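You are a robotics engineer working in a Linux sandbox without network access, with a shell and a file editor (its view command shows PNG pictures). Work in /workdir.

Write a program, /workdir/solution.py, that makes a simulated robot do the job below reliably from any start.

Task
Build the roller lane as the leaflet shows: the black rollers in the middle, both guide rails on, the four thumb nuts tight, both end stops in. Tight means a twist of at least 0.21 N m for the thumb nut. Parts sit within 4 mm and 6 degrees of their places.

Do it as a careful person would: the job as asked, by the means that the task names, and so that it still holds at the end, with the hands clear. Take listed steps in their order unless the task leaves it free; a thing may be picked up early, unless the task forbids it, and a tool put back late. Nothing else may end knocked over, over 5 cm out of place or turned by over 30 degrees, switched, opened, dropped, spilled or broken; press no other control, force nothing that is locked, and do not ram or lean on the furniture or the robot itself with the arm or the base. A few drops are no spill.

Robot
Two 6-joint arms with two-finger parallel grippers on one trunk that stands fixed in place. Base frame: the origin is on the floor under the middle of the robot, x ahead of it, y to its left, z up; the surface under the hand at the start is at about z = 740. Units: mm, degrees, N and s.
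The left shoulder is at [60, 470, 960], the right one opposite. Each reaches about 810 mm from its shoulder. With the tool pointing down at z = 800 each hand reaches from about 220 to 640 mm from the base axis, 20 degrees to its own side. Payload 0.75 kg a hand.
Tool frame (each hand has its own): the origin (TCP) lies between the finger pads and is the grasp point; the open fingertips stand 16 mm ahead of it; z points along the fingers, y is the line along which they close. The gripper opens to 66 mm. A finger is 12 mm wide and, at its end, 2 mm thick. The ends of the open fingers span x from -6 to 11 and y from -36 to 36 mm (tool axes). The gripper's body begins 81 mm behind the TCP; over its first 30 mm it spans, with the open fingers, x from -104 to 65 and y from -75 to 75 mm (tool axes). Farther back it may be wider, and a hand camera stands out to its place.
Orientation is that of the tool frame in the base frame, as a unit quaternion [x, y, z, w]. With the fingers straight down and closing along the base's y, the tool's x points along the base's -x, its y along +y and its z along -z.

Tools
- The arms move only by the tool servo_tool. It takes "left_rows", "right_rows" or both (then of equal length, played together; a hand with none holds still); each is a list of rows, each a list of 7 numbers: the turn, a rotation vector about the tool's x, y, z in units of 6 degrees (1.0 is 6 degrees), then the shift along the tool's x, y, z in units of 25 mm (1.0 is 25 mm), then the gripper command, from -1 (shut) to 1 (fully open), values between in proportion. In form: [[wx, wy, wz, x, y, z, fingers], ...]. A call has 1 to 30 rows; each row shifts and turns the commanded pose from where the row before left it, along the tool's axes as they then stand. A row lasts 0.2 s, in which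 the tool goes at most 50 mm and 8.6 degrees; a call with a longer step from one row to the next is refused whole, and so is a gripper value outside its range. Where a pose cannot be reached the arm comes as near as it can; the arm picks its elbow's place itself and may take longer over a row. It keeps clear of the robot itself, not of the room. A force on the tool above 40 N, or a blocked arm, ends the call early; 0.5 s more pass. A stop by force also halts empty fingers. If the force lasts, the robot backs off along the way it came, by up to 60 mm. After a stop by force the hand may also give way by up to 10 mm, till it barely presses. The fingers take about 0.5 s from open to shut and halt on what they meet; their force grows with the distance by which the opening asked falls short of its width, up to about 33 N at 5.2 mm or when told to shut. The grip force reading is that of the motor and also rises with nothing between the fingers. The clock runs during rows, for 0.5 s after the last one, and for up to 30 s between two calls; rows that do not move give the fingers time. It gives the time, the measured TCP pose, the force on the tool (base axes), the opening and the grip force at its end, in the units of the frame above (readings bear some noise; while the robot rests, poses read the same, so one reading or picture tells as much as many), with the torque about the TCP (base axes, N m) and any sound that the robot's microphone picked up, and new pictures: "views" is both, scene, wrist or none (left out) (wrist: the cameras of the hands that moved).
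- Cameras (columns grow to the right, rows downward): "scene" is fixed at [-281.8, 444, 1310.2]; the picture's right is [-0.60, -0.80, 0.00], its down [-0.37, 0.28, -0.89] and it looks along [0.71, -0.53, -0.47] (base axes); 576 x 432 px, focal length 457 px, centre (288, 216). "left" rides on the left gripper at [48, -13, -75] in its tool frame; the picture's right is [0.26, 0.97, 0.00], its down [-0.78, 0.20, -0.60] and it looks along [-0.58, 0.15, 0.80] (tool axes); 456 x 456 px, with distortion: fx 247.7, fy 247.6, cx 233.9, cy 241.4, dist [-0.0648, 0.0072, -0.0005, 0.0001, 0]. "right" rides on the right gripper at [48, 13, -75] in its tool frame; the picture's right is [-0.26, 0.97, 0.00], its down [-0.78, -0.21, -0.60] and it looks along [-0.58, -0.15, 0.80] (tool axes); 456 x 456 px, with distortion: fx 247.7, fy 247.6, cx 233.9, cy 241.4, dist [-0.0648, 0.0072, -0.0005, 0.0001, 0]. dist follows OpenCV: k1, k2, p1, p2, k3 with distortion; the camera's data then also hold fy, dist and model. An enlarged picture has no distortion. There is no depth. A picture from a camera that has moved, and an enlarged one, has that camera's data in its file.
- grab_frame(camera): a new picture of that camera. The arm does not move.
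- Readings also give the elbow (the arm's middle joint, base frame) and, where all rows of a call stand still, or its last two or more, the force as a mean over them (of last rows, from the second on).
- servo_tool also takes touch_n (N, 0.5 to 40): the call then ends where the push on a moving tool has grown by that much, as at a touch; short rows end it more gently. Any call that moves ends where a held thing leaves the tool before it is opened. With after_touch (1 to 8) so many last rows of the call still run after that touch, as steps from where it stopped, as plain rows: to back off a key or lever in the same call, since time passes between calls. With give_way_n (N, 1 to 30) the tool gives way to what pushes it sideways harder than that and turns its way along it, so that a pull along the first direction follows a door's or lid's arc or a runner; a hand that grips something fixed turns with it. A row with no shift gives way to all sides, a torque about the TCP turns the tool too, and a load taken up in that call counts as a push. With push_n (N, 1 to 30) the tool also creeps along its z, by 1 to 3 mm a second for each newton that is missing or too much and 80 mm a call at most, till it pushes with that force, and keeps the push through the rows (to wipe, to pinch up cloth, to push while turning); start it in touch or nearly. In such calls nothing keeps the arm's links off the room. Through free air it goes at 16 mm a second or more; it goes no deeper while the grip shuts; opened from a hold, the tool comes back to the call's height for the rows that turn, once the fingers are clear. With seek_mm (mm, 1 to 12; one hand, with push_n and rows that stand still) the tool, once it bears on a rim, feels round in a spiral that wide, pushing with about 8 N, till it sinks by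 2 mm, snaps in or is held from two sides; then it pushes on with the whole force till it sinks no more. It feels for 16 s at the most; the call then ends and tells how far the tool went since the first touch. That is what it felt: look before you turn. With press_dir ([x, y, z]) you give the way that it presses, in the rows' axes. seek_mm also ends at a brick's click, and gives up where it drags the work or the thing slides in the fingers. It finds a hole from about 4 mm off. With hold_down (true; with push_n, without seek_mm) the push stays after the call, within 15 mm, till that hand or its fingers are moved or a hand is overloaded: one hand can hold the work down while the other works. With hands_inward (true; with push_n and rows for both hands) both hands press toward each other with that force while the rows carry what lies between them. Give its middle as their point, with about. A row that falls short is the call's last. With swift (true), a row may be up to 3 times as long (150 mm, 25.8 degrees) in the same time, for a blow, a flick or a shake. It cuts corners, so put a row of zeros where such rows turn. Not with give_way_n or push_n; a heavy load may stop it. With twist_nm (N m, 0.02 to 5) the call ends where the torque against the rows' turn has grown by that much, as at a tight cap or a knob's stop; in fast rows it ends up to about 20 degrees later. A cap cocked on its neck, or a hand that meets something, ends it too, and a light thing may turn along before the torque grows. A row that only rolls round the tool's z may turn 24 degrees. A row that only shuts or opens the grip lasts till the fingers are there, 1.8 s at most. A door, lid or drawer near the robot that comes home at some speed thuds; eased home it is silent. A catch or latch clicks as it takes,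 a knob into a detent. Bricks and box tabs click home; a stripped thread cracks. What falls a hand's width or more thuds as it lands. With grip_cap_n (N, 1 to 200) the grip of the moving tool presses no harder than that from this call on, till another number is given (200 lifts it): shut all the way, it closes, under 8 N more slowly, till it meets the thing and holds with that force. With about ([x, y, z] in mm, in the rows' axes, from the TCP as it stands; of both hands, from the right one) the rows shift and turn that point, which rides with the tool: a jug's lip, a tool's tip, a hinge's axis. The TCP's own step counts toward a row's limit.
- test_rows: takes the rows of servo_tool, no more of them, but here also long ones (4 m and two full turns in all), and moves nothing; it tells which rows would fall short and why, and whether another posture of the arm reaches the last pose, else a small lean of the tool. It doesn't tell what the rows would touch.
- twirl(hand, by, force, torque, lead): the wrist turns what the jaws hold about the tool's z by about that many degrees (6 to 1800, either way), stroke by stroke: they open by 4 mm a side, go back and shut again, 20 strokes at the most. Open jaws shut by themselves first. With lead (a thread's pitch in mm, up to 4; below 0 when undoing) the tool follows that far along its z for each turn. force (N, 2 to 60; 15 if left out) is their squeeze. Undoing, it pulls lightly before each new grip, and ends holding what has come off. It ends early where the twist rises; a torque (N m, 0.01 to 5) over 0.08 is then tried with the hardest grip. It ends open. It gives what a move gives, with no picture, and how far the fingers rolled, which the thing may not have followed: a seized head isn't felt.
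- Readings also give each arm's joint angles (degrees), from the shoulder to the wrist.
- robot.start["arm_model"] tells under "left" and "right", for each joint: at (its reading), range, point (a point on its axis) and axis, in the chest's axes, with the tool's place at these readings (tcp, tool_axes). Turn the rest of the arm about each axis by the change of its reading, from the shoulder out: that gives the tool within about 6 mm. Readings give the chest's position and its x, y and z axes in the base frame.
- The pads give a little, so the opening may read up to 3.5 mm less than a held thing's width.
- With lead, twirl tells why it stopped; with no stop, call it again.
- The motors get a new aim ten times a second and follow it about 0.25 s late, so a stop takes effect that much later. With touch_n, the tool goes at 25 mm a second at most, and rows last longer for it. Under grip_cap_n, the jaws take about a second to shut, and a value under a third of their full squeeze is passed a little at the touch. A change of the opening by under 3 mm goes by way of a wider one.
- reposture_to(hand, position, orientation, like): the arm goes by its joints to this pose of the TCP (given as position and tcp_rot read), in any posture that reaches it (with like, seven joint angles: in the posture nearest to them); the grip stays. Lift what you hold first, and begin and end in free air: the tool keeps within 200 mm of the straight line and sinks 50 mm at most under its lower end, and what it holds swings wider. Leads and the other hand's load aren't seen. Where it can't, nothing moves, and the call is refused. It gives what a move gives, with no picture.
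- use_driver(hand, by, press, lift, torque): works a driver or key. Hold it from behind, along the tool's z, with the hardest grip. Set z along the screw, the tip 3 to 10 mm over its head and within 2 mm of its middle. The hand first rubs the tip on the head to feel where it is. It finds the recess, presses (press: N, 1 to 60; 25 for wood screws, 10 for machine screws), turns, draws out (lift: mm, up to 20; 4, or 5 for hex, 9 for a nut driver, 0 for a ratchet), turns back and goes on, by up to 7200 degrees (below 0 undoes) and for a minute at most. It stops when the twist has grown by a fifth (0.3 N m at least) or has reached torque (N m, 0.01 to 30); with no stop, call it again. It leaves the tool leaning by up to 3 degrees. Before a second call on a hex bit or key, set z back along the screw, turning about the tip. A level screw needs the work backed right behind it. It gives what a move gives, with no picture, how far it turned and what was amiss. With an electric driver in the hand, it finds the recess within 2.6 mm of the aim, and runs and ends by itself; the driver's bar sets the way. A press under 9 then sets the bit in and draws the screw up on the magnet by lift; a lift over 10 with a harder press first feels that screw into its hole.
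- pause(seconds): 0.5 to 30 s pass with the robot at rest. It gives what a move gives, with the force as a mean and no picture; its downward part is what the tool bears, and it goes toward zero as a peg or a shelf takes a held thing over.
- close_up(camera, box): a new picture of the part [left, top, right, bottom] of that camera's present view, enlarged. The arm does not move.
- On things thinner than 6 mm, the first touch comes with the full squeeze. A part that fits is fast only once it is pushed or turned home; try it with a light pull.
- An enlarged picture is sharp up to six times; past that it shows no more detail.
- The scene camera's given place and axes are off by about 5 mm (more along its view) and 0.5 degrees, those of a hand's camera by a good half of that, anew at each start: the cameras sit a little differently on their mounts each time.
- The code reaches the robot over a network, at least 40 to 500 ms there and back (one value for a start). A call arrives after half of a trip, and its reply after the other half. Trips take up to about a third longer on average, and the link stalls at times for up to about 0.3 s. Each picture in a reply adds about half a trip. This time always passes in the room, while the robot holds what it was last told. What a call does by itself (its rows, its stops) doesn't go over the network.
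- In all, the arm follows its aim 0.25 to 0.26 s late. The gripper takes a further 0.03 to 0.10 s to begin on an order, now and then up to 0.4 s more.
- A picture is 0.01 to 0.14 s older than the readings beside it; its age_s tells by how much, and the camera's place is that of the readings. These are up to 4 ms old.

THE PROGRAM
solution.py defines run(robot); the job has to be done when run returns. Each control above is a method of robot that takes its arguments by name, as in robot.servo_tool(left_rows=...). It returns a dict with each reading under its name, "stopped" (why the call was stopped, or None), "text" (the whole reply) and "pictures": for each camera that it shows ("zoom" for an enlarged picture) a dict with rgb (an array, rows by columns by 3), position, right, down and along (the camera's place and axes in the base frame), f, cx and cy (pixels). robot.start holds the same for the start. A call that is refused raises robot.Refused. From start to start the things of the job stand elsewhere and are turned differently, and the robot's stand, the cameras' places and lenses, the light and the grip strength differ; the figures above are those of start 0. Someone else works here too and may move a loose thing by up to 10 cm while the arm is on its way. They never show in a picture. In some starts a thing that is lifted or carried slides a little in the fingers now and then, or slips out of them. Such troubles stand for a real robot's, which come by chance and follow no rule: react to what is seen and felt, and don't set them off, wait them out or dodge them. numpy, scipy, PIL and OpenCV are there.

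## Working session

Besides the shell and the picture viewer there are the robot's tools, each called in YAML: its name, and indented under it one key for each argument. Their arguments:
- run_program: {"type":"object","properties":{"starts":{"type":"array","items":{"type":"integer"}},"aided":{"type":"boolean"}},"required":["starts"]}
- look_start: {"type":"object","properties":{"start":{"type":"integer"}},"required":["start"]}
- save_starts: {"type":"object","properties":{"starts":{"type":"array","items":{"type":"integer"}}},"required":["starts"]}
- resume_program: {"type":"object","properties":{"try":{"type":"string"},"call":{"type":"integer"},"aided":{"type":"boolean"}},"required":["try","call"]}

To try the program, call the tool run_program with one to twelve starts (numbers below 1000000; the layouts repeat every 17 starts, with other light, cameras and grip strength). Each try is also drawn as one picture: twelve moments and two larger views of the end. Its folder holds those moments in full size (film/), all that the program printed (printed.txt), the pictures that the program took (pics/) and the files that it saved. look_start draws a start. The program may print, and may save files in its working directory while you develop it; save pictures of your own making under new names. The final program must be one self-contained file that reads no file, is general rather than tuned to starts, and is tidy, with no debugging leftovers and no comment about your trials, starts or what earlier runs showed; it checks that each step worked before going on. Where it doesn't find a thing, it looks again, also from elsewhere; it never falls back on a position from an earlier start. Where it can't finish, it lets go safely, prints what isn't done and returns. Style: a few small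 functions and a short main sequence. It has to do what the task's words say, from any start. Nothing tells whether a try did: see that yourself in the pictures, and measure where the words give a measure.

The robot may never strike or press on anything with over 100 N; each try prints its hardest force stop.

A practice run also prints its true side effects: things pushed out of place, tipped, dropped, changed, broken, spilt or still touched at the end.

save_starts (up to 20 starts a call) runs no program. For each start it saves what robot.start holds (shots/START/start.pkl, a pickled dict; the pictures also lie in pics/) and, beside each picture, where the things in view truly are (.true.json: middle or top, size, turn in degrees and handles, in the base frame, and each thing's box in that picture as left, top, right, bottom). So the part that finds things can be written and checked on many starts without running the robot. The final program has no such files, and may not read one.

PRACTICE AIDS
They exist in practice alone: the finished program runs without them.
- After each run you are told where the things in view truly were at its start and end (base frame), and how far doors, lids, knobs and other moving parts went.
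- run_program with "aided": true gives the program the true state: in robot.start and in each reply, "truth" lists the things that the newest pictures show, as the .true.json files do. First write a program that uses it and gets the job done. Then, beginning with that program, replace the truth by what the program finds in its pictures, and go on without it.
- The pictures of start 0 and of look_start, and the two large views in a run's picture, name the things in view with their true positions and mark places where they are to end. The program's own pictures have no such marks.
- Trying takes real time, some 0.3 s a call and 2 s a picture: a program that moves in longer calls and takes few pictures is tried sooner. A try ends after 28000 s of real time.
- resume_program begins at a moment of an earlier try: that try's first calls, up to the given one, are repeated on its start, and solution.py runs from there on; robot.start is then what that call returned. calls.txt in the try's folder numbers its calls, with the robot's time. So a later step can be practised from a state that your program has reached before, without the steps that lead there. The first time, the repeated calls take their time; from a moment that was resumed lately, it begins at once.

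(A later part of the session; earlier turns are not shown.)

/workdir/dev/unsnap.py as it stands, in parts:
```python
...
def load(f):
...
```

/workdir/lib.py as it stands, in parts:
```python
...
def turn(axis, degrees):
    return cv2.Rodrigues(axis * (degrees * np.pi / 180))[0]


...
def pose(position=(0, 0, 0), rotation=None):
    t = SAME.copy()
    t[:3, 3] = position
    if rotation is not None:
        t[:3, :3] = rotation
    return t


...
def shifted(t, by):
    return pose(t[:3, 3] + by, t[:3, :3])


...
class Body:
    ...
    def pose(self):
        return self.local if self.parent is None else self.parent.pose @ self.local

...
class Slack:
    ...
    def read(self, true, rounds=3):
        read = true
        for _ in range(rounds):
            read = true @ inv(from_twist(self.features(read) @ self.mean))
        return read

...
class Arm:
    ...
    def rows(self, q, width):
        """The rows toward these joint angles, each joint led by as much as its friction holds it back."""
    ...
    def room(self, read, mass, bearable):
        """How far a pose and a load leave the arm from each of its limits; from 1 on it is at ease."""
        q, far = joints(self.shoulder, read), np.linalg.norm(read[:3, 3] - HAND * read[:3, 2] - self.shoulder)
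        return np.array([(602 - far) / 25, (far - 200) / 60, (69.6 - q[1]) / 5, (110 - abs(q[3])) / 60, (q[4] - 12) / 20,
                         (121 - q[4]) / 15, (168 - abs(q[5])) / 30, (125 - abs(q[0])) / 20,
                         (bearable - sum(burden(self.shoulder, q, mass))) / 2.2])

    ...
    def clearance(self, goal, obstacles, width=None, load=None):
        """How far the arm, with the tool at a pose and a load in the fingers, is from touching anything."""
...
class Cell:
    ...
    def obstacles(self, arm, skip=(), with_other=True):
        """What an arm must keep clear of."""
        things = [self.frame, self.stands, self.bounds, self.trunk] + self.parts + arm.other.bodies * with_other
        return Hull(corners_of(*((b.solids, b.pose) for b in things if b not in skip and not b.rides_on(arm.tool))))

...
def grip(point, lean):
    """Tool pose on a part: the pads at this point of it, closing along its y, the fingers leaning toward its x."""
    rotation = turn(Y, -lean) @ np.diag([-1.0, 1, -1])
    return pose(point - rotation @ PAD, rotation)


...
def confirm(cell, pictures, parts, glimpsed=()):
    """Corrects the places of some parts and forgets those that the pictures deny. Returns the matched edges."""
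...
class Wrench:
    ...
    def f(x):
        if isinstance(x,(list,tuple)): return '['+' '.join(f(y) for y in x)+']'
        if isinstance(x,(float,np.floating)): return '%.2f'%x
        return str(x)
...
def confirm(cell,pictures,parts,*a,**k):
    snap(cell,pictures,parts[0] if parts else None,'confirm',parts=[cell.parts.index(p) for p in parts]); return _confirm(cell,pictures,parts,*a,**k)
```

run_program:
  starts: [119,120,121,122,125,127,129,130,131,132,133,134]
  aided: true

```text
start 119: the program ran to its end; ended at 1879 s after 997 calls; force stops 0; side effects: none; picture: runs/032_start119/film.png
truly, at the start (base frame, mm): short steel roller middle [328.0, 285.0, 771.0], turned 180.0 degrees; short rubber roller middle [484.0, 285.0, 771.0], turned 180.0 degrees; short rubber roller middle [562.0, 285.0, 771.0], turned 180.0 degrees; short steel roller middle [406.0, 285.0, 771.0], turned 180.0 degrees; guide rail middle [264.0, -154.0, 758.0], turned -90.0 degrees; guide rail middle [347.0, -10.0, 758.0], turned -93.0 degrees; end stop middle [502.0, -390.0, 786.0], turned 0.0 degrees; end stop middle [558.0, -390.0, 786.0], turned 0.0 degrees; thumb nut middle [350.0, -248.0, 749.0], turned 61.0 degrees; thumb nut middle [345.0, -313.0, 755.0], turned -93.0 degrees; thumb nut middle [347.0, -362.0, 755.0], turned -176.0 degrees; thumb nut middle [289.0, -458.0, 749.0], turned -155.0 degrees
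truly, at the end (base frame, mm): short steel roller middle [494.0, 63.0, 794.0], turned -90.0 degrees; short rubber roller middle [497.0, -88.0, 794.0], turned -90.0 degrees; short rubber roller middle [494.0, -12.0, 794.0], turned -90.0 degrees; short steel roller middle [493.0, -163.0, 794.0], turned 90.0 degrees; guide rail middle [405.0, -49.0, 818.0], turned -90.0 degrees; guide rail middle [585.0, -50.0, 818.0], turned -90.0 degrees; end stop middle [496.0, 140.0, 794.0], turned 90.0 degrees; end stop middle [496.0, -240.0, 794.0], turned -90.0 degrees; thumb nut middle [405.0, 100.0, 813.0], turned 122.0 degrees; thumb nut middle [405.0, -200.0, 813.0], turned -123.0 degrees; thumb nut middle [585.0, -200.0, 813.0], turned -143.0 degrees; thumb nut middle [585.0, 100.0, 813.0], turned -159.0 degrees
The roller lane is built.

start 120: the program ran to its end; ended at 2264 s after 1124 calls; force stops 0; side effects: none; picture: runs/032_start120/film.png
truly, at the start (base frame, mm): short steel roller middle [428.0, 285.0, 771.0], turned 180.0 degrees; short rubber roller middle [584.0, 285.0, 771.0], turned 180.0 degrees; short rubber roller middle [662.0, 285.0, 771.0], turned 180.0 degrees; short steel roller middle [506.0, 285.0, 771.0], turned 180.0 degrees; guide rail middle [383.0, -40.0, 758.0], turned -93.0 degrees; guide rail middle [453.0, -74.0, 758.0], turned -87.0 degrees; end stop middle [602.0, -390.0, 786.0], turned 0.0 degrees; end stop middle [658.0, -390.0, 786.0], turned 0.0 degrees; thumb nut middle [384.0, -428.0, 749.0], turned 161.0 degrees; thumb nut middle [401.0, -523.0, 749.0], turned -93.0 degrees; thumb nut middle [373.0, -269.0, 749.0], turned -75.0 degrees; thumb nut middle [454.0, -281.0, 749.0], turned -3.0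 degrees
truly, at the end (base frame, mm): short steel roller middle [595.0, 62.0, 794.0], turned -90.0 degrees; short rubber roller middle [594.0, -88.0, 794.0], turned 90.0 degrees; short rubber roller middle [596.0, -12.0, 794.0], turned -90.0 degrees; short steel roller middle [593.0, -163.0, 794.0], turned 90.0 degrees; guide rail middle [685.0, -50.0, 818.0], turned -90.0 degrees; guide rail middle [505.0, -49.0, 818.0], turned -90.0 degrees; end stop middle [596.0, 140.0, 794.0], turned 90.0 degrees; end stop middle [595.0, -240.0, 794.0], turned -90.0 degrees; thumb nut middle [685.0, 100.0, 813.0], turned -155.0 degrees; thumb nut middle [505.0, -200.0, 813.0], turned -120.0 degrees; thumb nut middle [685.0, -200.0, 813.0], turned 146.0 degrees; thumb nut middle [505.0, 100.0, 813.0], turned -29.0 degrees
The roller lane is built.

start 121: the program ran to its end; ended at 1956 s after 1031 calls; force stops 0; side effects: none; picture: runs/032_start121/film.png
truly, at the start (base frame, mm): short steel roller middle [378.0, 235.0, 771.0], turned 180.0 degrees; short rubber roller middle [534.0, 235.0, 771.0], turned 180.0 degrees; short rubber roller middle [612.0, 235.0, 771.0], turned 180.0 degrees; short steel roller middle [456.0, 235.0, 771.0], turned 180.0 degrees; guide rail middle [311.0, -87.0, 758.0], turned -91.0 degrees; guide rail middle [398.0, -148.0, 758.0], turned -89.0 degrees; end stop middle [552.0, -440.0, 786.0], turned 0.0 degrees; end stop middle [608.0, -440.0, 786.0], turned 0.0 degrees; thumb nut middle [318.0, -468.0, 749.0], turned 94.0 degrees; thumb nut middle [404.0, -392.0, 755.0], turned -155.0 degrees; thumb nut middle [476.0, -508.0, 749.0], turned -67.0 degrees; thumb nut middle [306.0, -339.0, 749.0], turned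 67.0 degrees
truly, at the end (base frame, mm): short steel roller middle [544.0, 12.0, 794.0], turned -90.0 degrees; short rubber roller middle [545.0, -137.0, 794.0], turned -90.0 degrees; short rubber roller middle [547.0, -62.0, 794.0], turned -90.0 degrees; short steel roller middle [545.0, -213.0, 794.0], turned -90.0 degrees; guide rail middle [455.0, -99.0, 818.0], turned -90.0 degrees; guide rail middle [635.0, -99.0, 818.0], turned -90.0 degrees; end stop middle [546.0, 90.0, 794.0], turned 90.0 degrees; end stop middle [545.0, -290.0, 794.0], turned -90.0 degrees; thumb nut middle [635.0, -250.0, 813.0], turned -44.0 degrees; thumb nut middle [455.0, -250.0, 813.0], turned 175.0 degrees; thumb nut middle [455.0, 50.0, 813.0], turned -125.0 degrees; thumb nut middle [635.0, 50.0, 813.0], turned -84.0 degrees
The roller lane is built.

start 122: the program ran to its end; ended at 1939 s after 1131 calls; force stops 0; side effects: none; picture: runs/032_start122/film.png
truly, at the start (base frame, mm): short steel roller middle [428.0, 285.0, 771.0], turned 180.0 degrees; short rubber roller middle [584.0, 285.0, 771.0], turned 180.0 degrees; short rubber roller middle [662.0, 285.0, 771.0], turned 180.0 degrees; short steel roller middle [506.0, 285.0, 771.0], turned 180.0 degrees; guide rail middle [375.0, -9.0, 758.0], turned -88.0 degrees; guide rail middle [438.0, -40.0, 758.0], turned -90.0 degrees; end stop middle [602.0, -390.0, 786.0], turned 0.0 degrees; end stop middle [658.0, -390.0, 786.0], turned 0.0 degrees; thumb nut middle [427.0, -429.0, 750.0], turned 72.0 degrees; thumb nut middle [387.0, -487.0, 749.0], turned 6.0 degrees; thumb nut middle [367.0, -393.0, 749.0], turned 129.0 degrees; thumb nut middle [371.0, -229.0, 749.0], turned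 -174.0 degrees
truly, at the end (base frame, mm): short steel roller middle [597.0, 62.0, 794.0], turned -90.0 degrees; short rubber roller middle [595.0, -87.0, 794.0], turned 90.0 degrees; short rubber roller middle [594.0, -13.0, 794.0], turned -90.0 degrees; short steel roller middle [593.0, -163.0, 794.0], turned 90.0 degrees; guide rail middle [685.0, -50.0, 818.0], turned -90.0 degrees; guide rail middle [506.0, -49.0, 818.0], turned -90.0 degrees; end stop middle [596.0, 139.0, 794.0], turned 90.0 degrees; end stop middle [596.0, -239.0, 794.0], turned -90.0 degrees; thumb nut middle [505.0, 100.0, 813.0], turned -136.0 degrees; thumb nut middle [505.0, -200.0, 813.0], turned -20.0 degrees; thumb nut middle [685.0, 100.0, 813.0], turned 95.0 degrees; thumb nut middle [685.0, -200.0, 813.0], turned 33.0 degrees
The roller lane is built.

start 125: the program ran to its end; ended at 1711 s after 982 calls; force stops 0; side effects: none; picture: runs/032_start125/film.png
truly, at the start (base frame, mm): short steel roller middle [328.0, 385.0, 771.0], turned -180.0 degrees; short rubber roller middle [484.0, 385.0, 771.0], turned -180.0 degrees; short rubber roller middle [562.0, 385.0, 771.0], turned -180.0 degrees; short steel roller middle [406.0, 385.0, 771.0], turned -180.0 degrees; guide rail middle [284.0, 92.0, 758.0], turned 97.0 degrees; guide rail middle [350.0, 75.0, 758.0], turned -91.0 degrees; end stop middle [502.0, -290.0, 786.0], turned 0.0 degrees; end stop middle [558.0, -290.0, 786.0], turned 0.0 degrees; thumb nut middle [296.0, -297.0, 750.0], turned 84.0 degrees; thumb nut middle [321.0, -148.0, 749.0], turned 40.0 degrees; thumb nut middle [273.0, -223.0, 749.0], turned 177.0 degrees; thumb nut middle [379.0, -387.0, 749.0],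 turned -133.0 degrees
truly, at the end (base frame, mm): short steel roller middle [494.0, -62.0, 794.0], turned -90.0 degrees; short rubber roller middle [494.0, 12.0, 794.0], turned -90.0 degrees; short rubber roller middle [495.0, 87.0, 794.0], turned -90.0 degrees; short steel roller middle [495.0, 163.0, 794.0], turned -90.0 degrees; guide rail middle [585.0, 51.0, 818.0], turned -90.0 degrees; guide rail middle [405.0, 50.0, 818.0], turned -90.0 degrees; end stop middle [496.0, 240.0, 794.0], turned 90.0 degrees; end stop middle [496.0, -140.0, 794.0], turned -90.0 degrees; thumb nut middle [405.0, 200.0, 813.0], turned -100.0 degrees; thumb nut middle [585.0, -100.0, 813.0], turned 48.0 degrees; thumb nut middle [405.0, -100.0, 813.0], turned 138.0 degrees; thumb nut middle [585.0, 200.0, 813.0], turned 66.0 degrees
The roller lane is built.

start 127: the program ran to its end; ended at 2301 s after 1107 calls; force stops 0; side effects: none; picture: runs/032_start127/film.png
truly, at the start (base frame, mm): short steel roller middle [378.0, 335.0, 771.0], turned 180.0 degrees; short rubber roller middle [534.0, 335.0, 771.0], turned 180.0 degrees; short rubber roller middle [612.0, 335.0, 771.0], turned 180.0 degrees; short steel roller middle [456.0, 335.0, 771.0], turned 180.0 degrees; guide rail middle [324.0, -85.0, 758.0], turned 95.0 degrees; guide rail middle [387.0, -27.0, 758.0], turned -90.0 degrees; end stop middle [552.0, -340.0, 786.0], turned 0.0 degrees; end stop middle [608.0, -340.0, 786.0], turned 0.0 degrees; thumb nut middle [461.0, -490.0, 749.0], turned 139.0 degrees; thumb nut middle [415.0, -322.0, 755.0], turned 114.0 degrees; thumb nut middle [489.0, -427.0, 749.0], turned 82.0 degrees; thumb nut middle [514.0, -203.0, 749.0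], turned 3.0 degrees
truly, at the end (base frame, mm): short steel roller middle [546.0, 112.0, 794.0], turned 90.0 degrees; short rubber roller middle [545.0, -37.0, 794.0], turned -90.0 degrees; short rubber roller middle [544.0, 37.0, 794.0], turned -90.0 degrees; short steel roller middle [544.0, -112.0, 794.0], turned -90.0 degrees; guide rail middle [455.0, -1.0, 818.0], turned 90.0 degrees; guide rail middle [634.0, 0.0, 818.0], turned -90.0 degrees; end stop middle [545.0, 189.0, 794.0], turned 90.0 degrees; end stop middle [546.0, -190.0, 794.0], turned 90.0 degrees; thumb nut middle [635.0, 150.0, 813.0], turned -150.0 degrees; thumb nut middle [455.0, -150.0, 813.0], turned -163.0 degrees; thumb nut middle [635.0, -150.0, 813.0], turned 20.0 degrees; thumb nut middle [455.0, 150.0, 813.0], turned 136.0 degrees
The roller lane is built.

start 129: the program ran to its end; ended at 1969 s after 952 calls; force stops 0; side effects: none; picture: runs/032_start129/film.png
truly, at the start (base frame, mm): short steel roller middle [378.0, 385.0, 771.0], turned -180.0 degrees; short rubber roller middle [534.0, 385.0, 771.0], turned -180.0 degrees; short rubber roller middle [612.0, 385.0, 771.0], turned -180.0 degrees; short steel roller middle [456.0, 385.0, 771.0], turned -180.0 degrees; guide rail middle [321.0, 41.0, 758.0], turned -88.0 degrees; guide rail middle [394.0, 84.0, 758.0], turned -93.0 degrees; end stop middle [552.0, -290.0, 786.0], turned 0.0 degrees; end stop middle [608.0, -290.0, 786.0], turned 0.0 degrees; thumb nut middle [360.0, -178.0, 749.0], turned 56.0 degrees; thumb nut middle [355.0, -385.0, 749.0], turned -168.0 degrees; thumb nut middle [411.0, -371.0, 749.0], turned -97.0 degrees; thumb nut middle [572.0, 55.0, 749.0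], turned 23.0 degrees
truly, at the end (base frame, mm): short steel roller middle [544.0, -63.0, 794.0], turned -90.0 degrees; short rubber roller middle [545.0, 12.0, 794.0], turned -90.0 degrees; short rubber roller middle [545.0, 87.0, 794.0], turned -90.0 degrees; short steel roller middle [545.0, 162.0, 794.0], turned 90.0 degrees; guide rail middle [634.0, 49.0, 818.0], turned -90.0 degrees; guide rail middle [455.0, 51.0, 818.0], turned 90.0 degrees; end stop middle [546.0, 239.0, 794.0], turned 90.0 degrees; end stop middle [545.0, -139.0, 794.0], turned -90.0 degrees; thumb nut middle [635.0, -100.0, 813.0], turned 70.0 degrees; thumb nut middle [455.0, -100.0, 813.0], turned 134.0 degrees; thumb nut middle [455.0, 200.0, 813.0], turned -82.0 degrees; thumb nut middle [635.0, 200.0, 813.0], turned 48.0 degrees
The roller lane is built.

start 130: the program ran to its end; ended at 1971 s after 1004 calls; force stops 0; side effects: none; picture: runs/032_start130/film.png
truly, at the start (base frame, mm): short steel roller middle [328.0, 285.0, 771.0], turned 180.0 degrees; short rubber roller middle [484.0, 285.0, 771.0], turned 180.0 degrees; short rubber roller middle [562.0, 285.0, 771.0], turned 180.0 degrees; short steel roller middle [406.0, 285.0, 771.0], turned 180.0 degrees; guide rail middle [278.0, -35.0, 758.0], turned -92.0 degrees; guide rail middle [341.0, -44.0, 758.0], turned -87.0 degrees; end stop middle [502.0, -390.0, 786.0], turned 0.0 degrees; end stop middle [558.0, -390.0, 786.0], turned 0.0 degrees; thumb nut middle [381.0, -522.0, 749.0], turned -143.0 degrees; thumb nut middle [362.0, -358.0, 755.0], turned -4.0 degrees; thumb nut middle [277.0, -366.0, 749.0], turned -161.0 degrees; thumb nut middle [295.0, -253.0, 749.0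], turned -42.0 degrees
truly, at the end (base frame, mm): short steel roller middle [495.0, 62.0, 794.0], turned 90.0 degrees; short rubber roller middle [495.0, -88.0, 794.0], turned -90.0 degrees; short rubber roller middle [496.0, -12.0, 794.0], turned -90.0 degrees; short steel roller middle [495.0, -162.0, 794.0], turned -90.0 degrees; guide rail middle [406.0, -49.0, 818.0], turned -90.0 degrees; guide rail middle [585.0, -49.0, 818.0], turned -90.0 degrees; end stop middle [496.0, 139.0, 794.0], turned 90.0 degrees; end stop middle [496.0, -239.0, 794.0], turned -90.0 degrees; thumb nut middle [405.0, 100.0, 813.0], turned 112.0 degrees; thumb nut middle [585.0, -200.0, 813.0], turned -136.0 degrees; thumb nut middle [405.0, -200.0, 813.0], turned 36.0 degrees; thumb nut middle [585.0, 100.0, 813.0], turned 72.0 degrees
The roller lane is built.

start 131: the program ran to its end; ended at 1886 s after 972 calls; force stops 0; side effects: none; picture: runs/032_start131/film.png
truly, at the start (base frame, mm): short steel roller middle [278.0, 335.0, 771.0], turned -180.0 degrees; short rubber roller middle [434.0, 335.0, 771.0], turned -180.0 degrees; short rubber roller middle [512.0, 335.0, 771.0], turned -180.0 degrees; short steel roller middle [356.0, 335.0, 771.0], turned -180.0 degrees; guide rail middle [236.0, 5.0, 758.0], turned -86.0 degrees; guide rail middle [298.0, 39.0, 758.0], turned -90.0 degrees; end stop middle [452.0, -340.0, 786.0], turned 0.0 degrees; end stop middle [508.0, -340.0, 786.0], turned 0.0 degrees; thumb nut middle [281.0, -201.0, 749.0], turned 89.0 degrees; thumb nut middle [461.0, -27.0, 749.0], turned -153.0 degrees; thumb nut middle [346.0, -435.0, 749.0], turned -132.0 degrees; thumb nut middle [398.0, -210.0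, 749.0], turned 89.0 degrees; leaflet middle [716.0, -118.0, 873.0], turned -99.0 degrees
truly, at the end (base frame, mm): short steel roller middle [446.0, -112.0, 794.0], turned -90.0 degrees; short rubber roller middle [444.0, -38.0, 794.0], turned -90.0 degrees; short rubber roller middle [446.0, 38.0, 794.0], turned -90.0 degrees; short steel roller middle [446.0, 113.0, 794.0], turned -90.0 degrees; guide rail middle [356.0, -1.0, 818.0], turned -90.0 degrees; guide rail middle [536.0, -1.0, 818.0], turned -90.0 degrees; end stop middle [445.0, 191.0, 794.0], turned -90.0 degrees; end stop middle [446.0, -189.0, 794.0], turned -90.0 degrees; thumb nut middle [355.0, -150.0, 813.0], turned 123.0 degrees; thumb nut middle [355.0, 150.0, 813.0], turned 85.0 degrees; thumb nut middle [535.0, -150.0, 813.0], turned 76.0 degrees; thumb nut middle [535.0, 150.0, 813.0], turned -119.0 degrees
The roller lane is built.

start 132: the program ran to its end; ended at 68 s after 38 calls; force stops 0; side effects: none; picture: runs/032_start132/film.png
truly, at the start (base frame, mm): short steel roller middle [428.0, 385.0, 771.0], turned -180.0 degrees; short rubber roller middle [584.0, 385.0, 771.0], turned -180.0 degrees; short rubber roller middle [662.0, 385.0, 771.0], turned -180.0 degrees; short steel roller middle [506.0, 385.0, 771.0], turned -180.0 degrees; guide rail middle [380.0, 90.0, 758.0], turned -80.0 degrees; guide rail middle [463.0, 103.0, 758.0], turned 89.0 degrees; end stop middle [602.0, -290.0, 786.0], turned 0.0 degrees; end stop middle [658.0, -290.0, 786.0], turned 0.0 degrees; thumb nut middle [412.0, -405.0, 749.0], turned -35.0 degrees; thumb nut middle [448.0, -164.0, 749.0], turned -17.0 degrees; thumb nut middle [386.0, -158.0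, 749.0], turned 87.0 degrees; thumb nut middle [594.0, 69.0, 749.0], turned 63.0 degrees
truly, at the end (base frame, mm): short steel roller middle [428.0, 385.0, 771.0], turned -180.0 degrees; short rubber roller middle [584.0, 385.0, 771.0], turned -180.0 degrees; short rubber roller middle [662.0, 385.0, 771.0], turned -180.0 degrees; short steel roller middle [506.0, 385.0, 771.0], turned -180.0 degrees; guide rail middle [380.0, 90.0, 758.0], turned -80.0 degrees; guide rail middle [463.0, 103.0, 758.0], turned 89.0 degrees; end stop middle [602.0, -290.0, 786.0], turned 0.0 degrees; end stop middle [658.0, -290.0, 786.0], turned 0.0 degrees; thumb nut middle [412.0, -405.0, 749.0], turned -35.0 degrees; thumb nut middle [448.0, -164.0, 749.0], turned -17.0 degrees; thumb nut middle [386.0, -158.0, 749.0], turned 87.0 degrees; thumb nut middle [594.0, 69.0, 749.0], turned 63.0 degrees
Stopped: there is no place to leave the nut
Not done: steel roller 1, black roller 2, black roller 3, steel roller 4, far guide rail, near guide rail, far right thumb nut, near right thumb nut, far left thumb nut, near left thumb nut, left end stop, right end stop

start 133: the program ran to its end; ended at 1833 s after 953 calls; force stops 0; side effects: none; picture: runs/032_start133/film.png
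truly, at the start (base frame, mm): short steel roller middle [278.0, 435.0, 771.0], turned -180.0 degrees; short rubber roller middle [434.0, 435.0, 771.0], turned -180.0 degrees; short rubber roller middle [512.0, 435.0, 771.0], turned -180.0 degrees; short steel roller middle [356.0, 435.0, 771.0], turned -180.0 degrees; guide rail middle [222.0, -4.0, 758.0], turned -93.0 degrees; guide rail middle [301.0, 115.0, 758.0], turned 94.0 degrees; end stop middle [452.0, -240.0, 786.0], turned 0.0 degrees; end stop middle [508.0, -240.0, 786.0], turned 0.0 degrees; thumb nut middle [331.0, -221.0, 755.0], turned -85.0 degrees; thumb nut middle [319.0, -312.0, 749.0], turned 33.0 degrees; thumb nut middle [297.0, -102.0, 749.0], turned 50.0 degrees; thumb nut middle [209.0, -223.0, 749.0], turned 37.0 degrees; leaflet middle [739.0, 176.0, 873.0], turned -101.0 degrees
truly, at the end (base frame, mm): short steel roller middle [445.0, 213.0, 794.0], turned -90.0 degrees; short rubber roller middle [445.0, 63.0, 794.0], turned -90.0 degrees; short rubber roller middle [445.0, 137.0, 794.0], turned 90.0 degrees; short steel roller middle [443.0, -12.0, 794.0], turned -90.0 degrees; guide rail middle [355.0, 101.0, 818.0], turned -90.0 degrees; guide rail middle [535.0, 101.0, 818.0], turned 90.0 degrees; end stop middle [445.0, 290.0, 794.0], turned -90.0 degrees; end stop middle [446.0, -89.0, 794.0], turned -90.0 degrees; thumb nut middle [355.0, -50.0, 813.0], turned -176.0 degrees; thumb nut middle [535.0, -50.0, 813.0], turned -94.0 degrees; thumb nut middle [535.0, 250.0, 813.0], turned 90.0 degrees; thumb nut middle [355.0, 250.0, 813.0], turned 45.0 degrees
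The roller lane is built.

start 134: the program ran to its end; ended at 1777 s after 986 calls; force stops 0; side effects: none; picture: runs/032_start134/film.png
truly, at the start (base frame, mm): short steel roller middle [278.0, 335.0, 771.0], turned -180.0 degrees; short rubber roller middle [434.0, 335.0, 771.0], turned -180.0 degrees; short rubber roller middle [512.0, 335.0, 771.0], turned -180.0 degrees; short steel roller middle [356.0, 335.0, 771.0], turned -180.0 degrees; guide rail middle [221.0, 53.0, 758.0], turned 90.0 degrees; guide rail middle [278.0, 9.0, 758.0], turned -92.0 degrees; end stop middle [452.0, -340.0, 786.0], turned 0.0 degrees; end stop middle [508.0, -340.0, 786.0], turned 0.0 degrees; thumb nut middle [305.0, -208.0, 749.0], turned -100.0 degrees; thumb nut middle [481.0, -81.0, 749.0], turned 3.0 degrees; thumb nut middle [299.0, -465.0, 749.0], turned 65.0 degrees; thumb nut middle [319.0, -311.0, 755.0], turned -97.0 degrees; leaflet middle [688.0, 118.0, 873.0], turned -86.0 degrees
truly, at the end (base frame, mm): short steel roller middle [445.0, 113.0, 794.0], turned -90.0 degrees; short rubber roller middle [444.0, -38.0, 794.0], turned -90.0 degrees; short rubber roller middle [445.0, 38.0, 794.0], turned -90.0 degrees; short steel roller middle [445.0, -113.0, 794.0], turned -90.0 degrees; guide rail middle [356.0, -1.0, 818.0], turned 90.0 degrees; guide rail middle [535.0, 0.0, 818.0], turned -90.0 degrees; end stop middle [445.0, 189.0, 794.0], turned -90.0 degrees; end stop middle [445.0, -190.0, 794.0], turned -90.0 degrees; thumb nut middle [535.0, -150.0, 813.0], turned -97.0 degrees; thumb nut middle [355.0, 150.0, 813.0], turned 70.0 degrees; thumb nut middle [535.0, 150.0, 813.0], turned -71.0 degrees;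 thumb nut middle [355.0, -150.0, 813.0], turned -122.0 degrees
The roller lane is built.
```

```bash
cd /workdir; for d in runs/032_*; do echo "== $d"; grep -E "TROUBLE|STOP|REACH|END|CRASH|denied|lengthwise|hunted" $d/trace.txt | cut -c1-190 | head -24; done; echo; cat runs/032_start132/trace.txt | cut -c1-170 | tail -42
```

```text
== runs/032_start119
   lengthwise [[rail -9]]
   lengthwise [[rail 28]]
  hunted [-0.28  1.25 -0.48 -1.09  0.02 -0.09] [[0.86 133] [0.71 141] [0.50 117]]
  hunted [-0.27  1.26 -0.4  -3.64  0.02 -0.1 ] [[0.88 133] [0.70 143] [0.50 111]]
  hunted [-0.29  1.25 -0.51 -0.79  0.03 -0.1 ] [[0.86 133] [0.69 143] [0.50 117]]
  hunted [-1.36 -0.27  0.83 -0.07 -0.01 -0.12] [[0.52 141] [0.98 65] [0.84 79]]
  hunted [-0.96  8.8   1.39  6.65 -0.18  0.24] [[0.23 198] [0.91 67] [0.79 76]]
  hunted [-0.73  8.77  1.33  6.66 -0.25  0.3 ] [[0.22 196] [0.88 67] [0.74 78]]
END calls 997 cpu 94.92 MB 238
== runs/032_start120
denied rail [380.64 -39.13 741.25] 0.02 113
TROUBLE things are not where they were call 245
  hunted [-0.06 -0.38 -0.48  0.01 -0.08 -0.22] [[0.47 124] [0.97 120] [0.57 75]]
  hunted [-1.18 -7.4  -0.19 -5.9  -0.43 -2.04] [[0.14 203] [0.91 119] [0.40 75]]
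  hunted [ 0.88 -7.25 -0.2  -5.8  -0.42 -1.94] [[0.14 149] [0.82 120] [0.45 77]]
END calls 1124 cpu 100.76 MB 242
== runs/032_start121
   lengthwise [[rail 0] [rail 5]]
denied nut [ 481.3  -491.44  738.96] 0.00 98
TROUBLE things are not where they were call 750
  hunted [-1.07  7.45  1.43  5.22 -0.02 -0.22] [[0.44 202] [0.39 211] [0.75 88]]
  hunted [-1.26 -0.    0.88 -0.02  0.11 -0.34] [[0.41 139] [0.77 213] [0.87 89]]
  hunted [-1.26 -0.    0.87 -0.02  0.11 -0.34] [[0.41 139] [0.77 214] [0.85 89]]
END calls 1031 cpu 90.70 MB 249
== runs/032_start122
END calls 1131 cpu 85.67 MB 245
== runs/032_start125
END calls 982 cpu 89.32 MB 248
== runs/032_start127
   STOP 196 servo_tool stopped in row 8 (left hand): the held thing left the tool; the commanded pose is now the measured one
TROUBLE the left hand was stopped call 198
denied nut [334.27  15.54 740.39] 0.00 106
TROUBLE things are not where they were call 805
  hunted [ 0.11 -0.12  1.71  0.01 -0.09 -0.02] [[0.60 133] [0.58 217] [0.82 96]]
  hunted [ 0.19 12.92  2.78 11.78 -0.01  0.29] [[0.11 96] [0.25 210] [0.80 93]]
  hunted [ 0.41  9.15  2.59  6.72 -0.08  0.3 ] [[0.24 173] [0.16 211] [0.80 96]]
TROUBLE the stop does not go in call 1050
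END calls 1107 cpu 100.92 MB 238
== runs/032_start129
  hunted [-1.01  0.31 -0.39  1.21 -0.42 -0.29] [[0.93 174] [0.62 89] [0.22 74]]
  hunted [-1.01  0.28 -0.31 -0.54 -0.38 -0.31] [[0.94 172] [0.64 89] [0.25 68]]
  hunted [ 0.05  1.47 -2.64 -1.5  -2.2  -1.36] [[0.62 177] [0.56 89] [0.31 102]]
  hunted [-0.63 -1.64  0.29 -0.23  0.35 -0.64] [[0.40 135] [0.97 143] [0.77 97]]
  hunted [-0.64 -1.65  0.28 -0.25  0.34 -0.63] [[0.40 136] [0.97 144] [0.77 97]]
  hunted [-0.63 -1.72  0.29 -0.29  0.35 -0.66] [[0.39 135] [0.99 145] [0.77 97]]
END calls 952 cpu 93.08 MB 240
== runs/032_start130
denied rail [282.06 -24.5  740.38] 0.00 144
TROUBLE things are not where they were call 279
   lengthwise [[rail 21]]
denied nut [ 280.93 -356.18  739.67] 0.14 21
TROUBLE things are not where they were call 456
END calls 1004 cpu 96.87 MB 247
== runs/032_start131
END calls 972 cpu 110.94 MB 238
== runs/032_start132
TROUBLE there is no place to leave the nut call 34
TROUBLE there is no place to leave the nut call 34
TROUBLE there is no place to leave the nut call 34
TROUBLE there is no place to leave the nut call 34
TROUBLE there is no place to leave the nut call 34
TROUBLE there is no place to leave the nut call 34
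TROUBLE there is no place to leave the nut call 34
TROUBLE there is no place to leave the nut call 34
END calls 38 cpu 23.39 MB 238
== runs/032_start133
TROUBLE the fingers do not get down to the nut call 548
END calls 953 cpu 84.71 MB 240
== runs/032_start134
  hunted [ 10.54  -1.35 -18.29   4.58  -7.55   1.27] [[0.40 144] [0.03 186] [0.08 86]]
  hunted [  5.91  -0.15 -21.39  -6.59 -12.42  -4.83] [[0.01 134] [0.17 173] [0.02 59]]
  hunted [ 12.77   3.09 -38.14  -7.7  -14.54  -7.28] [[0.00 138] [0.06 157] [0.07 55]]
   STOP 296 servo_tool stopped in row 12 (left hand): the held thing left the tool; the commanded pose is now the measured one
TROUBLE the left arm was stopped on its way call 298
END calls 986 cpu 99.13 MB 249

travel left 8 0.00 [ 0.18 -0.01 -0.29  0.06  0.37  0.21]
travel right 9 0.00 [-0.08 -0.15  0.04  0.22  0.12 -0.18]
   candidate rail 0 [379.2   92.79 741.53] [0.97 176] 1.00
   candidate rail 1 [379.09  92.44 751.92] [0.19 116] 0.55
   candidate rail 0 [463.55 105.7  739.51] [0.80 154] 1.00
   candidate rail 1 [452.93  96.53 756.43] [0.51 131] 0.37
   candidate nut 0 [ 385.57 -156.15  739.78] [1.00 52] 1.00
   candidate nut 1 [ 374.03 -162.86  754.24] [0.68 19] 0.70
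   candidate nut 2 [ 413.63 -405.24  759.18] [1.00 26] 0.16
   candidate nut 0 [ 412.74 -403.68  739.31] [1.00 41] 1.00
   candidate nut 1 [ 401.97 -408.66  752.89] [0.50 14] 1.00
   candidate nut 2 [ 413.63 -405.24  759.18] [1.00 26] 0.16
   candidate nut 0 [ 448.01 -161.69  739.35] [1.00 45] 1.00
   candidate nut 1 [ 437.95 -167.93  753.26] [0.95 19] 0.64
   candidate nut 2 [ 449.4  -160.39  758.44] [1.00 30] 0.34
   know rail [-215.77   40.45    1.91] [  0.83   0.83 -79.72] [err [-0.74  0.11  1.91] true [-215.   40.   18.] -80.00 0]
   know rail [-131.31   53.48   -0.62] [ -0.59   0.58 -91.36] [err [ 0.92  0.48 -0.62] true [-132.   53.   18.] 89.00 0]
   know nut [-209.43 -208.37   -0.33] [ 0.25  0.05 -0.03] [err [-0.43 -0.41  0.07] true [-209. -208.    9.] 87.00 0]
   know nut [-182.24 -456.2    -0.76] [ 0.13 -0.3  59.97] [err [ 0.73 -1.24 -0.36] true [-183. -455.    9.] -35.00 0]
   know nut [-146.93 -213.96   -0.72] [   0.18   -0.51 -119.98] [err [ 0.01  0.09 -0.33] true [-147. -214.    9.] -17.00 0]
travel left 8 0.00 [-0.11  0.19 -0.4   0.16  0.69 -0.12]
travel right 6 0.00 [-0.08 -0.47  0.76 -0.07 -0.29  0.04]
   candidate nut 0 [594.29  71.29 739.22] [1.00 32] 1.00
   candidate nut 1 [582.31  66.14 752.77] [1.00 16] 0.59
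   candidate nut 2 [597.09  71.29 759.36] [1.00 20] 0.32
   know rail [-215.76   39.81    0.72] [  0.31   0.39 -79.7 ] [err [-0.73 -0.33  0.72] true [-215.   40.   18.] -80.00 0]
   know rail [-131.32   53.43   -0.36] [ -0.35   0.54 -91.35] [err [ 0.86  0.38 -0.36] true [-132.   53.   18.] 89.00 0]
   know nut [-209.2  -208.7    -0.35] [ 0.06 -0.22 -0.02] [err [-0.23 -0.71  0.05] true [-209. -208.    9.] 87.00 0]
   know nut [-182.36 -456.66   -0.69] [ 0.18 -0.2  59.96] [err [ 0.63 -1.7  -0.29] true [-183. -455.    9.] -35.00 0]
   know nut [-146.77 -214.09   -0.58] [   0.2    -0.69 -119.96] [err [ 0.16 -0.02 -0.18] true [-147. -214.    9.] -17.00 0]
   know nut [-0.67 19.21 -0.91] [-0.13  0.31 -0.02] [err [ 0.39  0.23 -0.51] true [-1. 19.  9.] 63.00 0]
TROUBLE there is no place to leave the nut call 34
TROUBLE there is no place to leave the nut call 34
TROUBLE there is no place to leave the nut call 34
TROUBLE there is no place to leave the nut call 34
TROUBLE there is no place to leave the nut call 34
TROUBLE there is no place to leave the nut call 34
TROUBLE there is no place to leave the nut call 34
TROUBLE there is no place to leave the nut call 34
travel left 16 0.00 [-0.39 -0.25 -0.02  0.32 -0.11 -0.73]
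travel right 14 0.00 [-0.03 -0.09 -0.19  0.01  0.03  0.14]
END calls 38 cpu 23.39 MB 238
```

```bash
cd /workdir/dev && ls ../runs/032_start132/snap*; cat > /tmp/t.py <<'E'
import sys; sys.path.insert(0,'/workdir/dev')
from unsnap import *
import glob
cell,pics,part,d=load(sorted(glob.glob('/workdir/runs/032_start132/snap*confirm.pkl'))[-1])
nut=[p for p in cell.parts if p.kind=='nut'][-1]; print(nut.position)
for arm in cell.arms:
    ob=cell.obstacles(arm,[nut],with_other=False)
    for lean in (25,35,42,48,54,60,66):
      hold=S.grip([0,0,12+lean/14],lean); rows=[]
      for a in range(0,360,5):
        tool=S.pose(nut.position)@S.pose(rotation=S.turn(S.Z,a))@hold
        r=arm.room(arm.slack.read(tool),.02,S.LIFTS); r2=arm.room(arm.slack.read(S.shifted(tool,35*S.Z)),.02,S.LIFTS)
        if r.min()>-.8: rows.append((a,round(r.min(),2),int(r.argmin()),round(r2.min(),2),int(r2.argmin()),round(min(arm.clearance(S.shifted(tool,u*S.Z),ob,40) for u in (0,15)),1)))
      print(arm.name,lean,' '.join('%d:%.2f(%d)/%.2f(%d)/%.1f'%r for r in sorted(rows,key=lambda r:-min(r[1],r[5]/5))[:5]))
E
python3 /tmp/t.py; grep "^MOVE" ../runs/025_start115/trace.txt | head -2
```

```text
../runs/032_start132/snap_0028_confirm.pkl
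../runs/032_start132/snap_0034_confirm.pkl
[594.29  71.29 739.22]
left 25 310:0.31(8)/0.34(8)/1.1 315:0.33(8)/0.36(8)/1.1 320:0.34(8)/0.37(8)/1.1 325:0.34(8)/0.37(8)/1.1 330:0.33(8)/0.36(8)/1.1
left 35 295:0.50(8)/0.54(8)/4.2 290:0.43(8)/0.47(8)/5.2 285:0.35(2)/0.39(8)/5.2 280:-0.30(2)/0.30(8)/5.2 300:0.56(8)/0.60(8)/-3.2
left 42 285:0.50(8)/0.54(8)/2.2 290:0.59(8)/0.64(8)/2.2 280:0.31(2)/0.44(8)/2.2 295:0.67(8)/0.72(8)/-0.3 275:-0.47(2)/0.32(8)/2.2
left 48 275:-0.22(2)/0.41(8)/-5.8 280:0.50(8)/0.53(8)/-5.8 285:0.60(8)/0.65(8)/-5.8 290:0.70(8)/0.75(8)/-5.8 295:0.79(8)/0.85(8)/-5.8
left 54 275:-0.22(2)/0.48(8)/-10.5 280:0.49(2)/0.61(8)/-14.3 285:0.69(8)/0.73(8)/-14.3 290:0.62(3)/0.68(3)/-14.3 295:0.53(3)/0.61(3)/-14.3
left 60 275:-0.39(2)/0.53(8)/-11.5 280:0.33(2)/0.62(3)/-19.1 0:0.41(3)/0.45(3)/-23.2 5:0.51(3)/0.54(3)/-23.2 10:-0.10(2)/0.57(8)/-23.2
left 66 275:-0.72(2)/0.34(2)/-13.9 280:0.02(2)/0.46(3)/-21.1 0:0.23(3)/0.27(3)/-24.3 5:0.24(2)/0.38(3)/-27.8 285:0.33(3)/0.36(3)/-28.1
right 25 
right 35 
right 42 
right 48 
right 54 
right 60 
right 66 
MOVE left nut [590.75  61.63 739.47] -> table [  0. 205.   0.] cost 3.67 grip -1.96 25.00 tilt 0.00 call 34
MOVE left steel [424.18 377.34 771.  ] -> hand [-155.98  -42.44  165.  ] cost 3.18 grip -18.86 36.00 tilt 0.00 call 73
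```

```bash
cd /workdir && grep -n -B22 -A26 "STOP 196" runs/032_start127/trace.txt | cut -c1-190; echo ......; grep -n -B22 -A26 "STOP 296" runs/032_start134/trace.txt | cut -c1-190
```

```text
113-travel right 19 0.00 [ 0.06 -0.32  0.65 -0.16 -0.36 -0.08]
114-locate black [-0.62  0.47 -1.09  0.1   0.07 -0.2 ] [[0.95 76] [0.77 178] [0.89 100]]
115-in hand [err [ 0.17 -0.71  0.1 ] true [-1. 36. 95.] -90.00 90]
116-   down 36.0 h 36.5 lag -4.4 stalls 0 [-1.5   0.25 -1.5   0.54]
117-   down 30.0 h 30.7 lag 0.5 stalls 0 [-1.48  0.29 -1.49  0.34]
118-   down 24.0 h 25.1 lag 0.7 stalls 0 [-0.15  0.99 -0.15  0.75]
119-   down 18.4 h 17.7 lag 1.2 stalls 0 [ 0.51 -0.82  0.51 -0.87]
120-   down 15.9 h 16.9 lag -0.7 stalls 0 [-0.12 -0.13 -0.12  0.05]
121-   down 13.4 h 14.4 lag 1.0 stalls 0 [0.35 0.47 0.35 0.07]
122-   down 10.9 h 11.9 lag 1.0 stalls 0 [0.29 1.28 0.29 0.94]
123-   down 8.4 h 7.9 lag 1.0 stalls 0 [-0.35 -0.1  -0.35 -0.25]
124-   down 5.9 h 3.5 lag 1.0 stalls 0 [ 1.17 -0.78  1.16 -0.63]
125-   down 3.4 h 2.3 lag 1.0 stalls 0 [1.15 0.28 1.15 0.28]
126-   down 0.9 h -0.1 lag 1.0 stalls 0 [1.3  0.44 1.29 0.35]
127-locate black [ 1.14  0.11  0.04  1.62 -0.08  0.1 ] [[0.80 158] [0.78 157] [0.77 100]]
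128-PLACED black roller 3 [0.22 -0.76 0] [err [-0.14  0.4   0.57] true [-1. 37. 54.] -90.00 90]
129-MOVE left steel [375.57 349.18 771.  ] -> steel roller 4 [  0.  112.5  54.5] cost 0.15 grip 5.00 -15.00 tilt 0.00 call 180
130-travel right 19 0.00 [ 0.08  0.05 -0.15 -0.03 -0.01 -0.16]
131-travel left 52 0.00 [ 0.13 -0.14 -0.16 -0.06  0.04  0.51]
132-sight steel [ 0.03 -0.51 -0.03 -0.    0.06  0.09] [0.83 168] [err [ 0.51  0.03 -0.03] true [-167.  335.   31.] 180.00 90]
133-sight steel [ 0.48  0.1   0.3   0.1  -0.17 -0.09] [0.75 197] [err [0.41 0.52 0.27] true [-167.  335.   31.] 180.00 90]
134-gripped steel [-0.74 -0.55  0.52  0.23 -0.22 -0.26] 48.70
135:   STOP 196 servo_tool stopped in row 8 (left hand): the held thing left the tool; the commanded pose is now the measured one
136-TROUBLE the left hand was stopped call 198
137-travel left 19 0.00 [ 0.   -0.   -0.06 -0.02  0.22  0.04]
138-travel right 7 0.00 [-0.21 -0.04  0.2   0.09 -0.14 -0.49]
139-   candidate steel 0 [377.81 349.72 767.44] [0.90 90] 1.00
140-   know rail [-157.97  -26.75   -0.31] [  0.13   0.72 -89.39] [err [ 0.15  0.08 -0.31] true [-158.  -27.   18.] -90.00 0]
141-   know rail [-221.14  -85.78    0.02] [ 0.22  1.24 95.18] [err [ 0.14 -0.57  0.01] true [-221.  -85.   18.] 95.00 0]
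142-   know nut [-129.27 -322.81    4.09] [   0.07   -0.26 -119.94] [err [ 0.7  -0.78 -1.51] true [-130. -322.   15.] 114.00 0]
143-   know nut [ -55.36 -426.84   -0.55] [ 0.19 -0.08  0.03] [err [ 0.63  0.13 -0.15] true [ -56. -427.    9.] 82.00 0]
144-   know nut [ -30.81 -202.72   -0.68] [-0.16  0.07 -1.34] [err [ 0.2   0.31 -0.28] true [ -31. -203.    9.] 3.00 0]
145-   know nut [ -83.38 -490.41   -0.72] [-0.    0.06 60.  ] [err [ 0.63 -0.4  -0.32] true [ -84. -490.    9.] 139.00 0]
146-   know steel [-164.82  335.56   27.85] [-0.33  0.38 89.92] [err [ 0.18  0.56 -3.15] true [-165.  335.   31.] 0.00 90]
147-MOVE left steel [377.75 349.73 767.85] -> steel roller 4 [  0.  112.5  54.5] cost 0.15 grip 5.00 -15.00 tilt 0.00 call 204
148-travel right 7 0.00 [ 0.07  0.18  0.01 -0.03 -0.18  0.04]
149-travel left 19 0.00 [ 0.    0.07 -0.3   0.    0.23  0.08]
150-sight steel [-0.44  0.6   1.95 -0.04 -0.51  0.05] [0.78 179] [err [-0.42  0.13 -1.19] true [-165.  335.   31.] 0.00 90]
151-sight steel [ 0.23 -0.47  1.06  0.09  0.02  0.01] [0.73 186] [err [ 0.05  0.36 -0.13] true [-165.  335.   31.] 0.00 90]
152-gripped steel [-0.2   0.57  0.11  0.    0.02 -0.14] 48.80
153-travel left 54 0.00 [-0.12 -0.04 -0.25 -0.03 -0.18 -0.17]
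154-travel right 21 0.00 [ 0.1  -0.39  0.52 -0.62  0.06  0.32]
155-locate steel [ 0.03  0.39 -4.63  0.54 -0.16 -0.12] [[0.85 171] [0.79 224] [0.76 121]]
156-in hand [err [-0.18  0.09  0.39] true [  0. 110.  91.] -174.00 90]
157-   down 36.0 h 35.2 lag -3.8 stalls 0 [-0.38  0.87 -0.38  0.85]
158-   down 30.0 h 31.1 lag -0.8 stalls 0 [-1.45  0.48 -1.45  0.5 ]
159-   down 24.0 h 25.8 lag 1.1 stalls 0 [-0.71  0.11 -0.71 -0.26]
160-   down 18.1 h 18.2 lag 1.9 stalls 0 [0.52 1.48 0.52 0.74]
161-   down 15.6 h 16.5 lag 0.1 stalls 0 [-0.12  0.64 -0.12  0.51]
......
178-   down 29.0 h 23.7 lag -5.4 stalls 0 [-0.63  1.43 -1.27  1.43]
179-   down 29.0 h 25.2 lag -5.3 stalls 0 [0.65 0.4  1.83 0.4 ]
180-   down 29.0 h 24.7 lag -3.8 stalls 0 [-0.67  0.27 -1.3   0.27]
181-   down 29.0 h 17.7 lag -4.3 stalls 0 [ 1.58 -1.36  0.1  -1.36]
182-   down 26.5 h 17.8 lag -4.3 stalls 0 [ 1.23 -1.26  0.58 -1.26]
183-   down 24.0 h 16.6 lag -4.3 stalls 0 [-1.22 -0.61 -1.68 -0.61]
184-   down 21.5 h 12.3 lag -4.3 stalls 0 [ 0.84  0.13 -0.47  0.13]
185-   down 19.0 h 10.1 lag -4.3 stalls 0 [0.84 0.28 0.94 0.28]
186-   down 16.5 h 7.9 lag -4.3 stalls 0 [0.49 0.27 1.36 0.27]
187-   down 14.0 h 7.5 lag -4.3 stalls 0 [-0.06  0.46  1.38  0.46]
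188-   down 11.5 h 7.5 lag -4.3 stalls 0 [-0.06  0.46  1.38  0.46]
189-   down 9.0 h 7.3 lag -4.3 stalls 0 [-0.76  0.44 -0.86  0.43]
190-   down 6.5 h 7.1 lag -4.3 stalls 0 [-1.35  0.69 -1.16  0.68]
191-   down 4.0 h 0.6 lag -4.3 stalls 0 [ 0.02 -0.22 -0.24 -0.22]
192-locate rail [ 0.29 -0.11 -0.5   0.08  0.05 -0.01] [[1.00 98] [0.83 134] [0.89 95]]
193-PLACED far guide rail [0.32 -1.37 0.10] [err [-0.14 -0.3  -0.5 ] true [90.  0. 78.] -90.00 0]
194-MOVE left rail [214.43  34.28 740.33] -> near guide rail [-90.   0.  60.] cost 1.68 grip 2.50 0.00 tilt 0.00 call 280
195-travel right 20 0.00 [ 0.33 -0.07 -0.24 -0.24  0.17  0.54]
196-travel left 18 0.00 [-0.01 -0.19  0.21  0.02 -0.31  0.16]
197-sight rail [-0.28  0.28  0.3   0.07  0.09  0.08] [0.99 156] [err [0.6  1.61 0.63] true [-224.   53.   18.] 90.00 0]
198-sight rail [-0.06 -0.14  0.17  0.08  0.1  -0.07] [1.00 169] [err [0.44 1.63 0.8 ] true [-224.   53.   18.] 90.00 0]
199-gripped rail [-0.83  1.85 -2.34 -0.36 -0.5  -0.25] 5.60
200:   STOP 296 servo_tool stopped in row 12 (left hand): the held thing left the tool; the commanded pose is now the measured one
201-TROUBLE the left arm was stopped on its way call 298
202-travel left 18 0.00 [-0.03 -0.   -0.01  0.05 -0.02  0.21]
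203-travel right 19 0.00 [-0.1   0.01 -0.15  0.21 -0.   -0.28]
204-   candidate rail 0 [299.35 -14.41 739.82] [1.00 136] 1.00
205-   candidate rail 1 [290.12 -13.07 754.05] [0.50 134] 0.50
206-   know nut [-140.04 -207.68    0.01] [ -0.1    0.35 120.06] [err [-0.03  0.36  0.41] true [-140. -208.    9.] -100.00 0]
207-   know nut [-125.58 -310.62    5.41] [-0.02 -0.   -0.02] [err [ 0.42  0.38 -0.19] true [-126. -311.   15.] -97.00 0]
208-   know nut [-209.04 -198.27   -0.8 ] [ -0.19  -0.52 165.16] [err [-0.07 -0.33 -0.4 ] true [-209. -198.    9.] 169.00 0]
209-   know nut [-145.76 -464.52   -0.38] [  0.01   0.04 120.21] [err [0.25 0.48 0.02] true [-146. -465.    9.] 65.00 0]
210-   know rail [-139.07    5.67   -0.17] [ 0.38  0.02 87.5 ] [err [ 0.01 -0.4  -0.17] true [-139.    6.   18.] 87.00 0]
211-MOVE left rail [299.35 -14.4  739.83] -> near guide rail [-90.   0.  60.] cost 0.00 grip 2.50 0.00 tilt 0.00 call 304
212-travel right 19 0.00 [ 0.28 -0.03 -0.08 -0.19 -0.13  0.32]
213-travel left 18 0.00 [ 0.03 -0.11 -0.04  0.1   0.26 -0.4 ]
214-sight rail [ 0.25 -0.03  0.74  0.18 -0.04 -0.04] [1.00 156] [err [ 0.1  -0.17  0.57] true [-139.    6.   18.] 87.00 0]
215-sight rail [ 0.06  0.06 -0.16 -0.11  0.12 -0.06] [0.99 139] [err [ 0.02 -0.07  0.42] true [-139.    6.   18.] 87.00 0]
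216-gripped rail [-0.32 -0.39  0.46 -0.11  0.03 -0.33] 5.20
217-travel left 22 0.00 [ 0.07  0.22 -0.78 -0.07  0.06 -0.04]
218-travel right 23 0.00 [-0.05 -0.16  0.17 -0.22 -0.17  0.01]
219-locate rail [-0.35 -0.06 -7.55  0.19 -0.03  0.17] [[0.81 85] [0.82 142] [0.92 103]]
220-in hand [err [-0.39  0.59  0.64] true [-88.  -3. 111.] 90.00 0]
221-   down 35.7 h 32.3 lag -6.4 stalls 0 [-0.8   0.55 -0.44  0.55]
222-   down 32.1 h 31.0 lag -3.4 stalls 0 [-0.41  0.12 -0.09  0.12]
223-   down 29.0 h 30.7 lag -1.0 stalls 0 [-0.72  0.41 -0.42  0.4 ]
224-   down 26.2 h 25.9 lag 1.7 stalls 0 [0.09 0.02 0.26 0.02]
225-   down 23.7 h 25.0 lag -0.3 stalls 0 [-0.24 -0.15 -0.98 -0.15]
226-   down 23.7 h 24.7 lag 1.3 stalls 0 [-0.56 -0.25 -0.47 -0.25]
```

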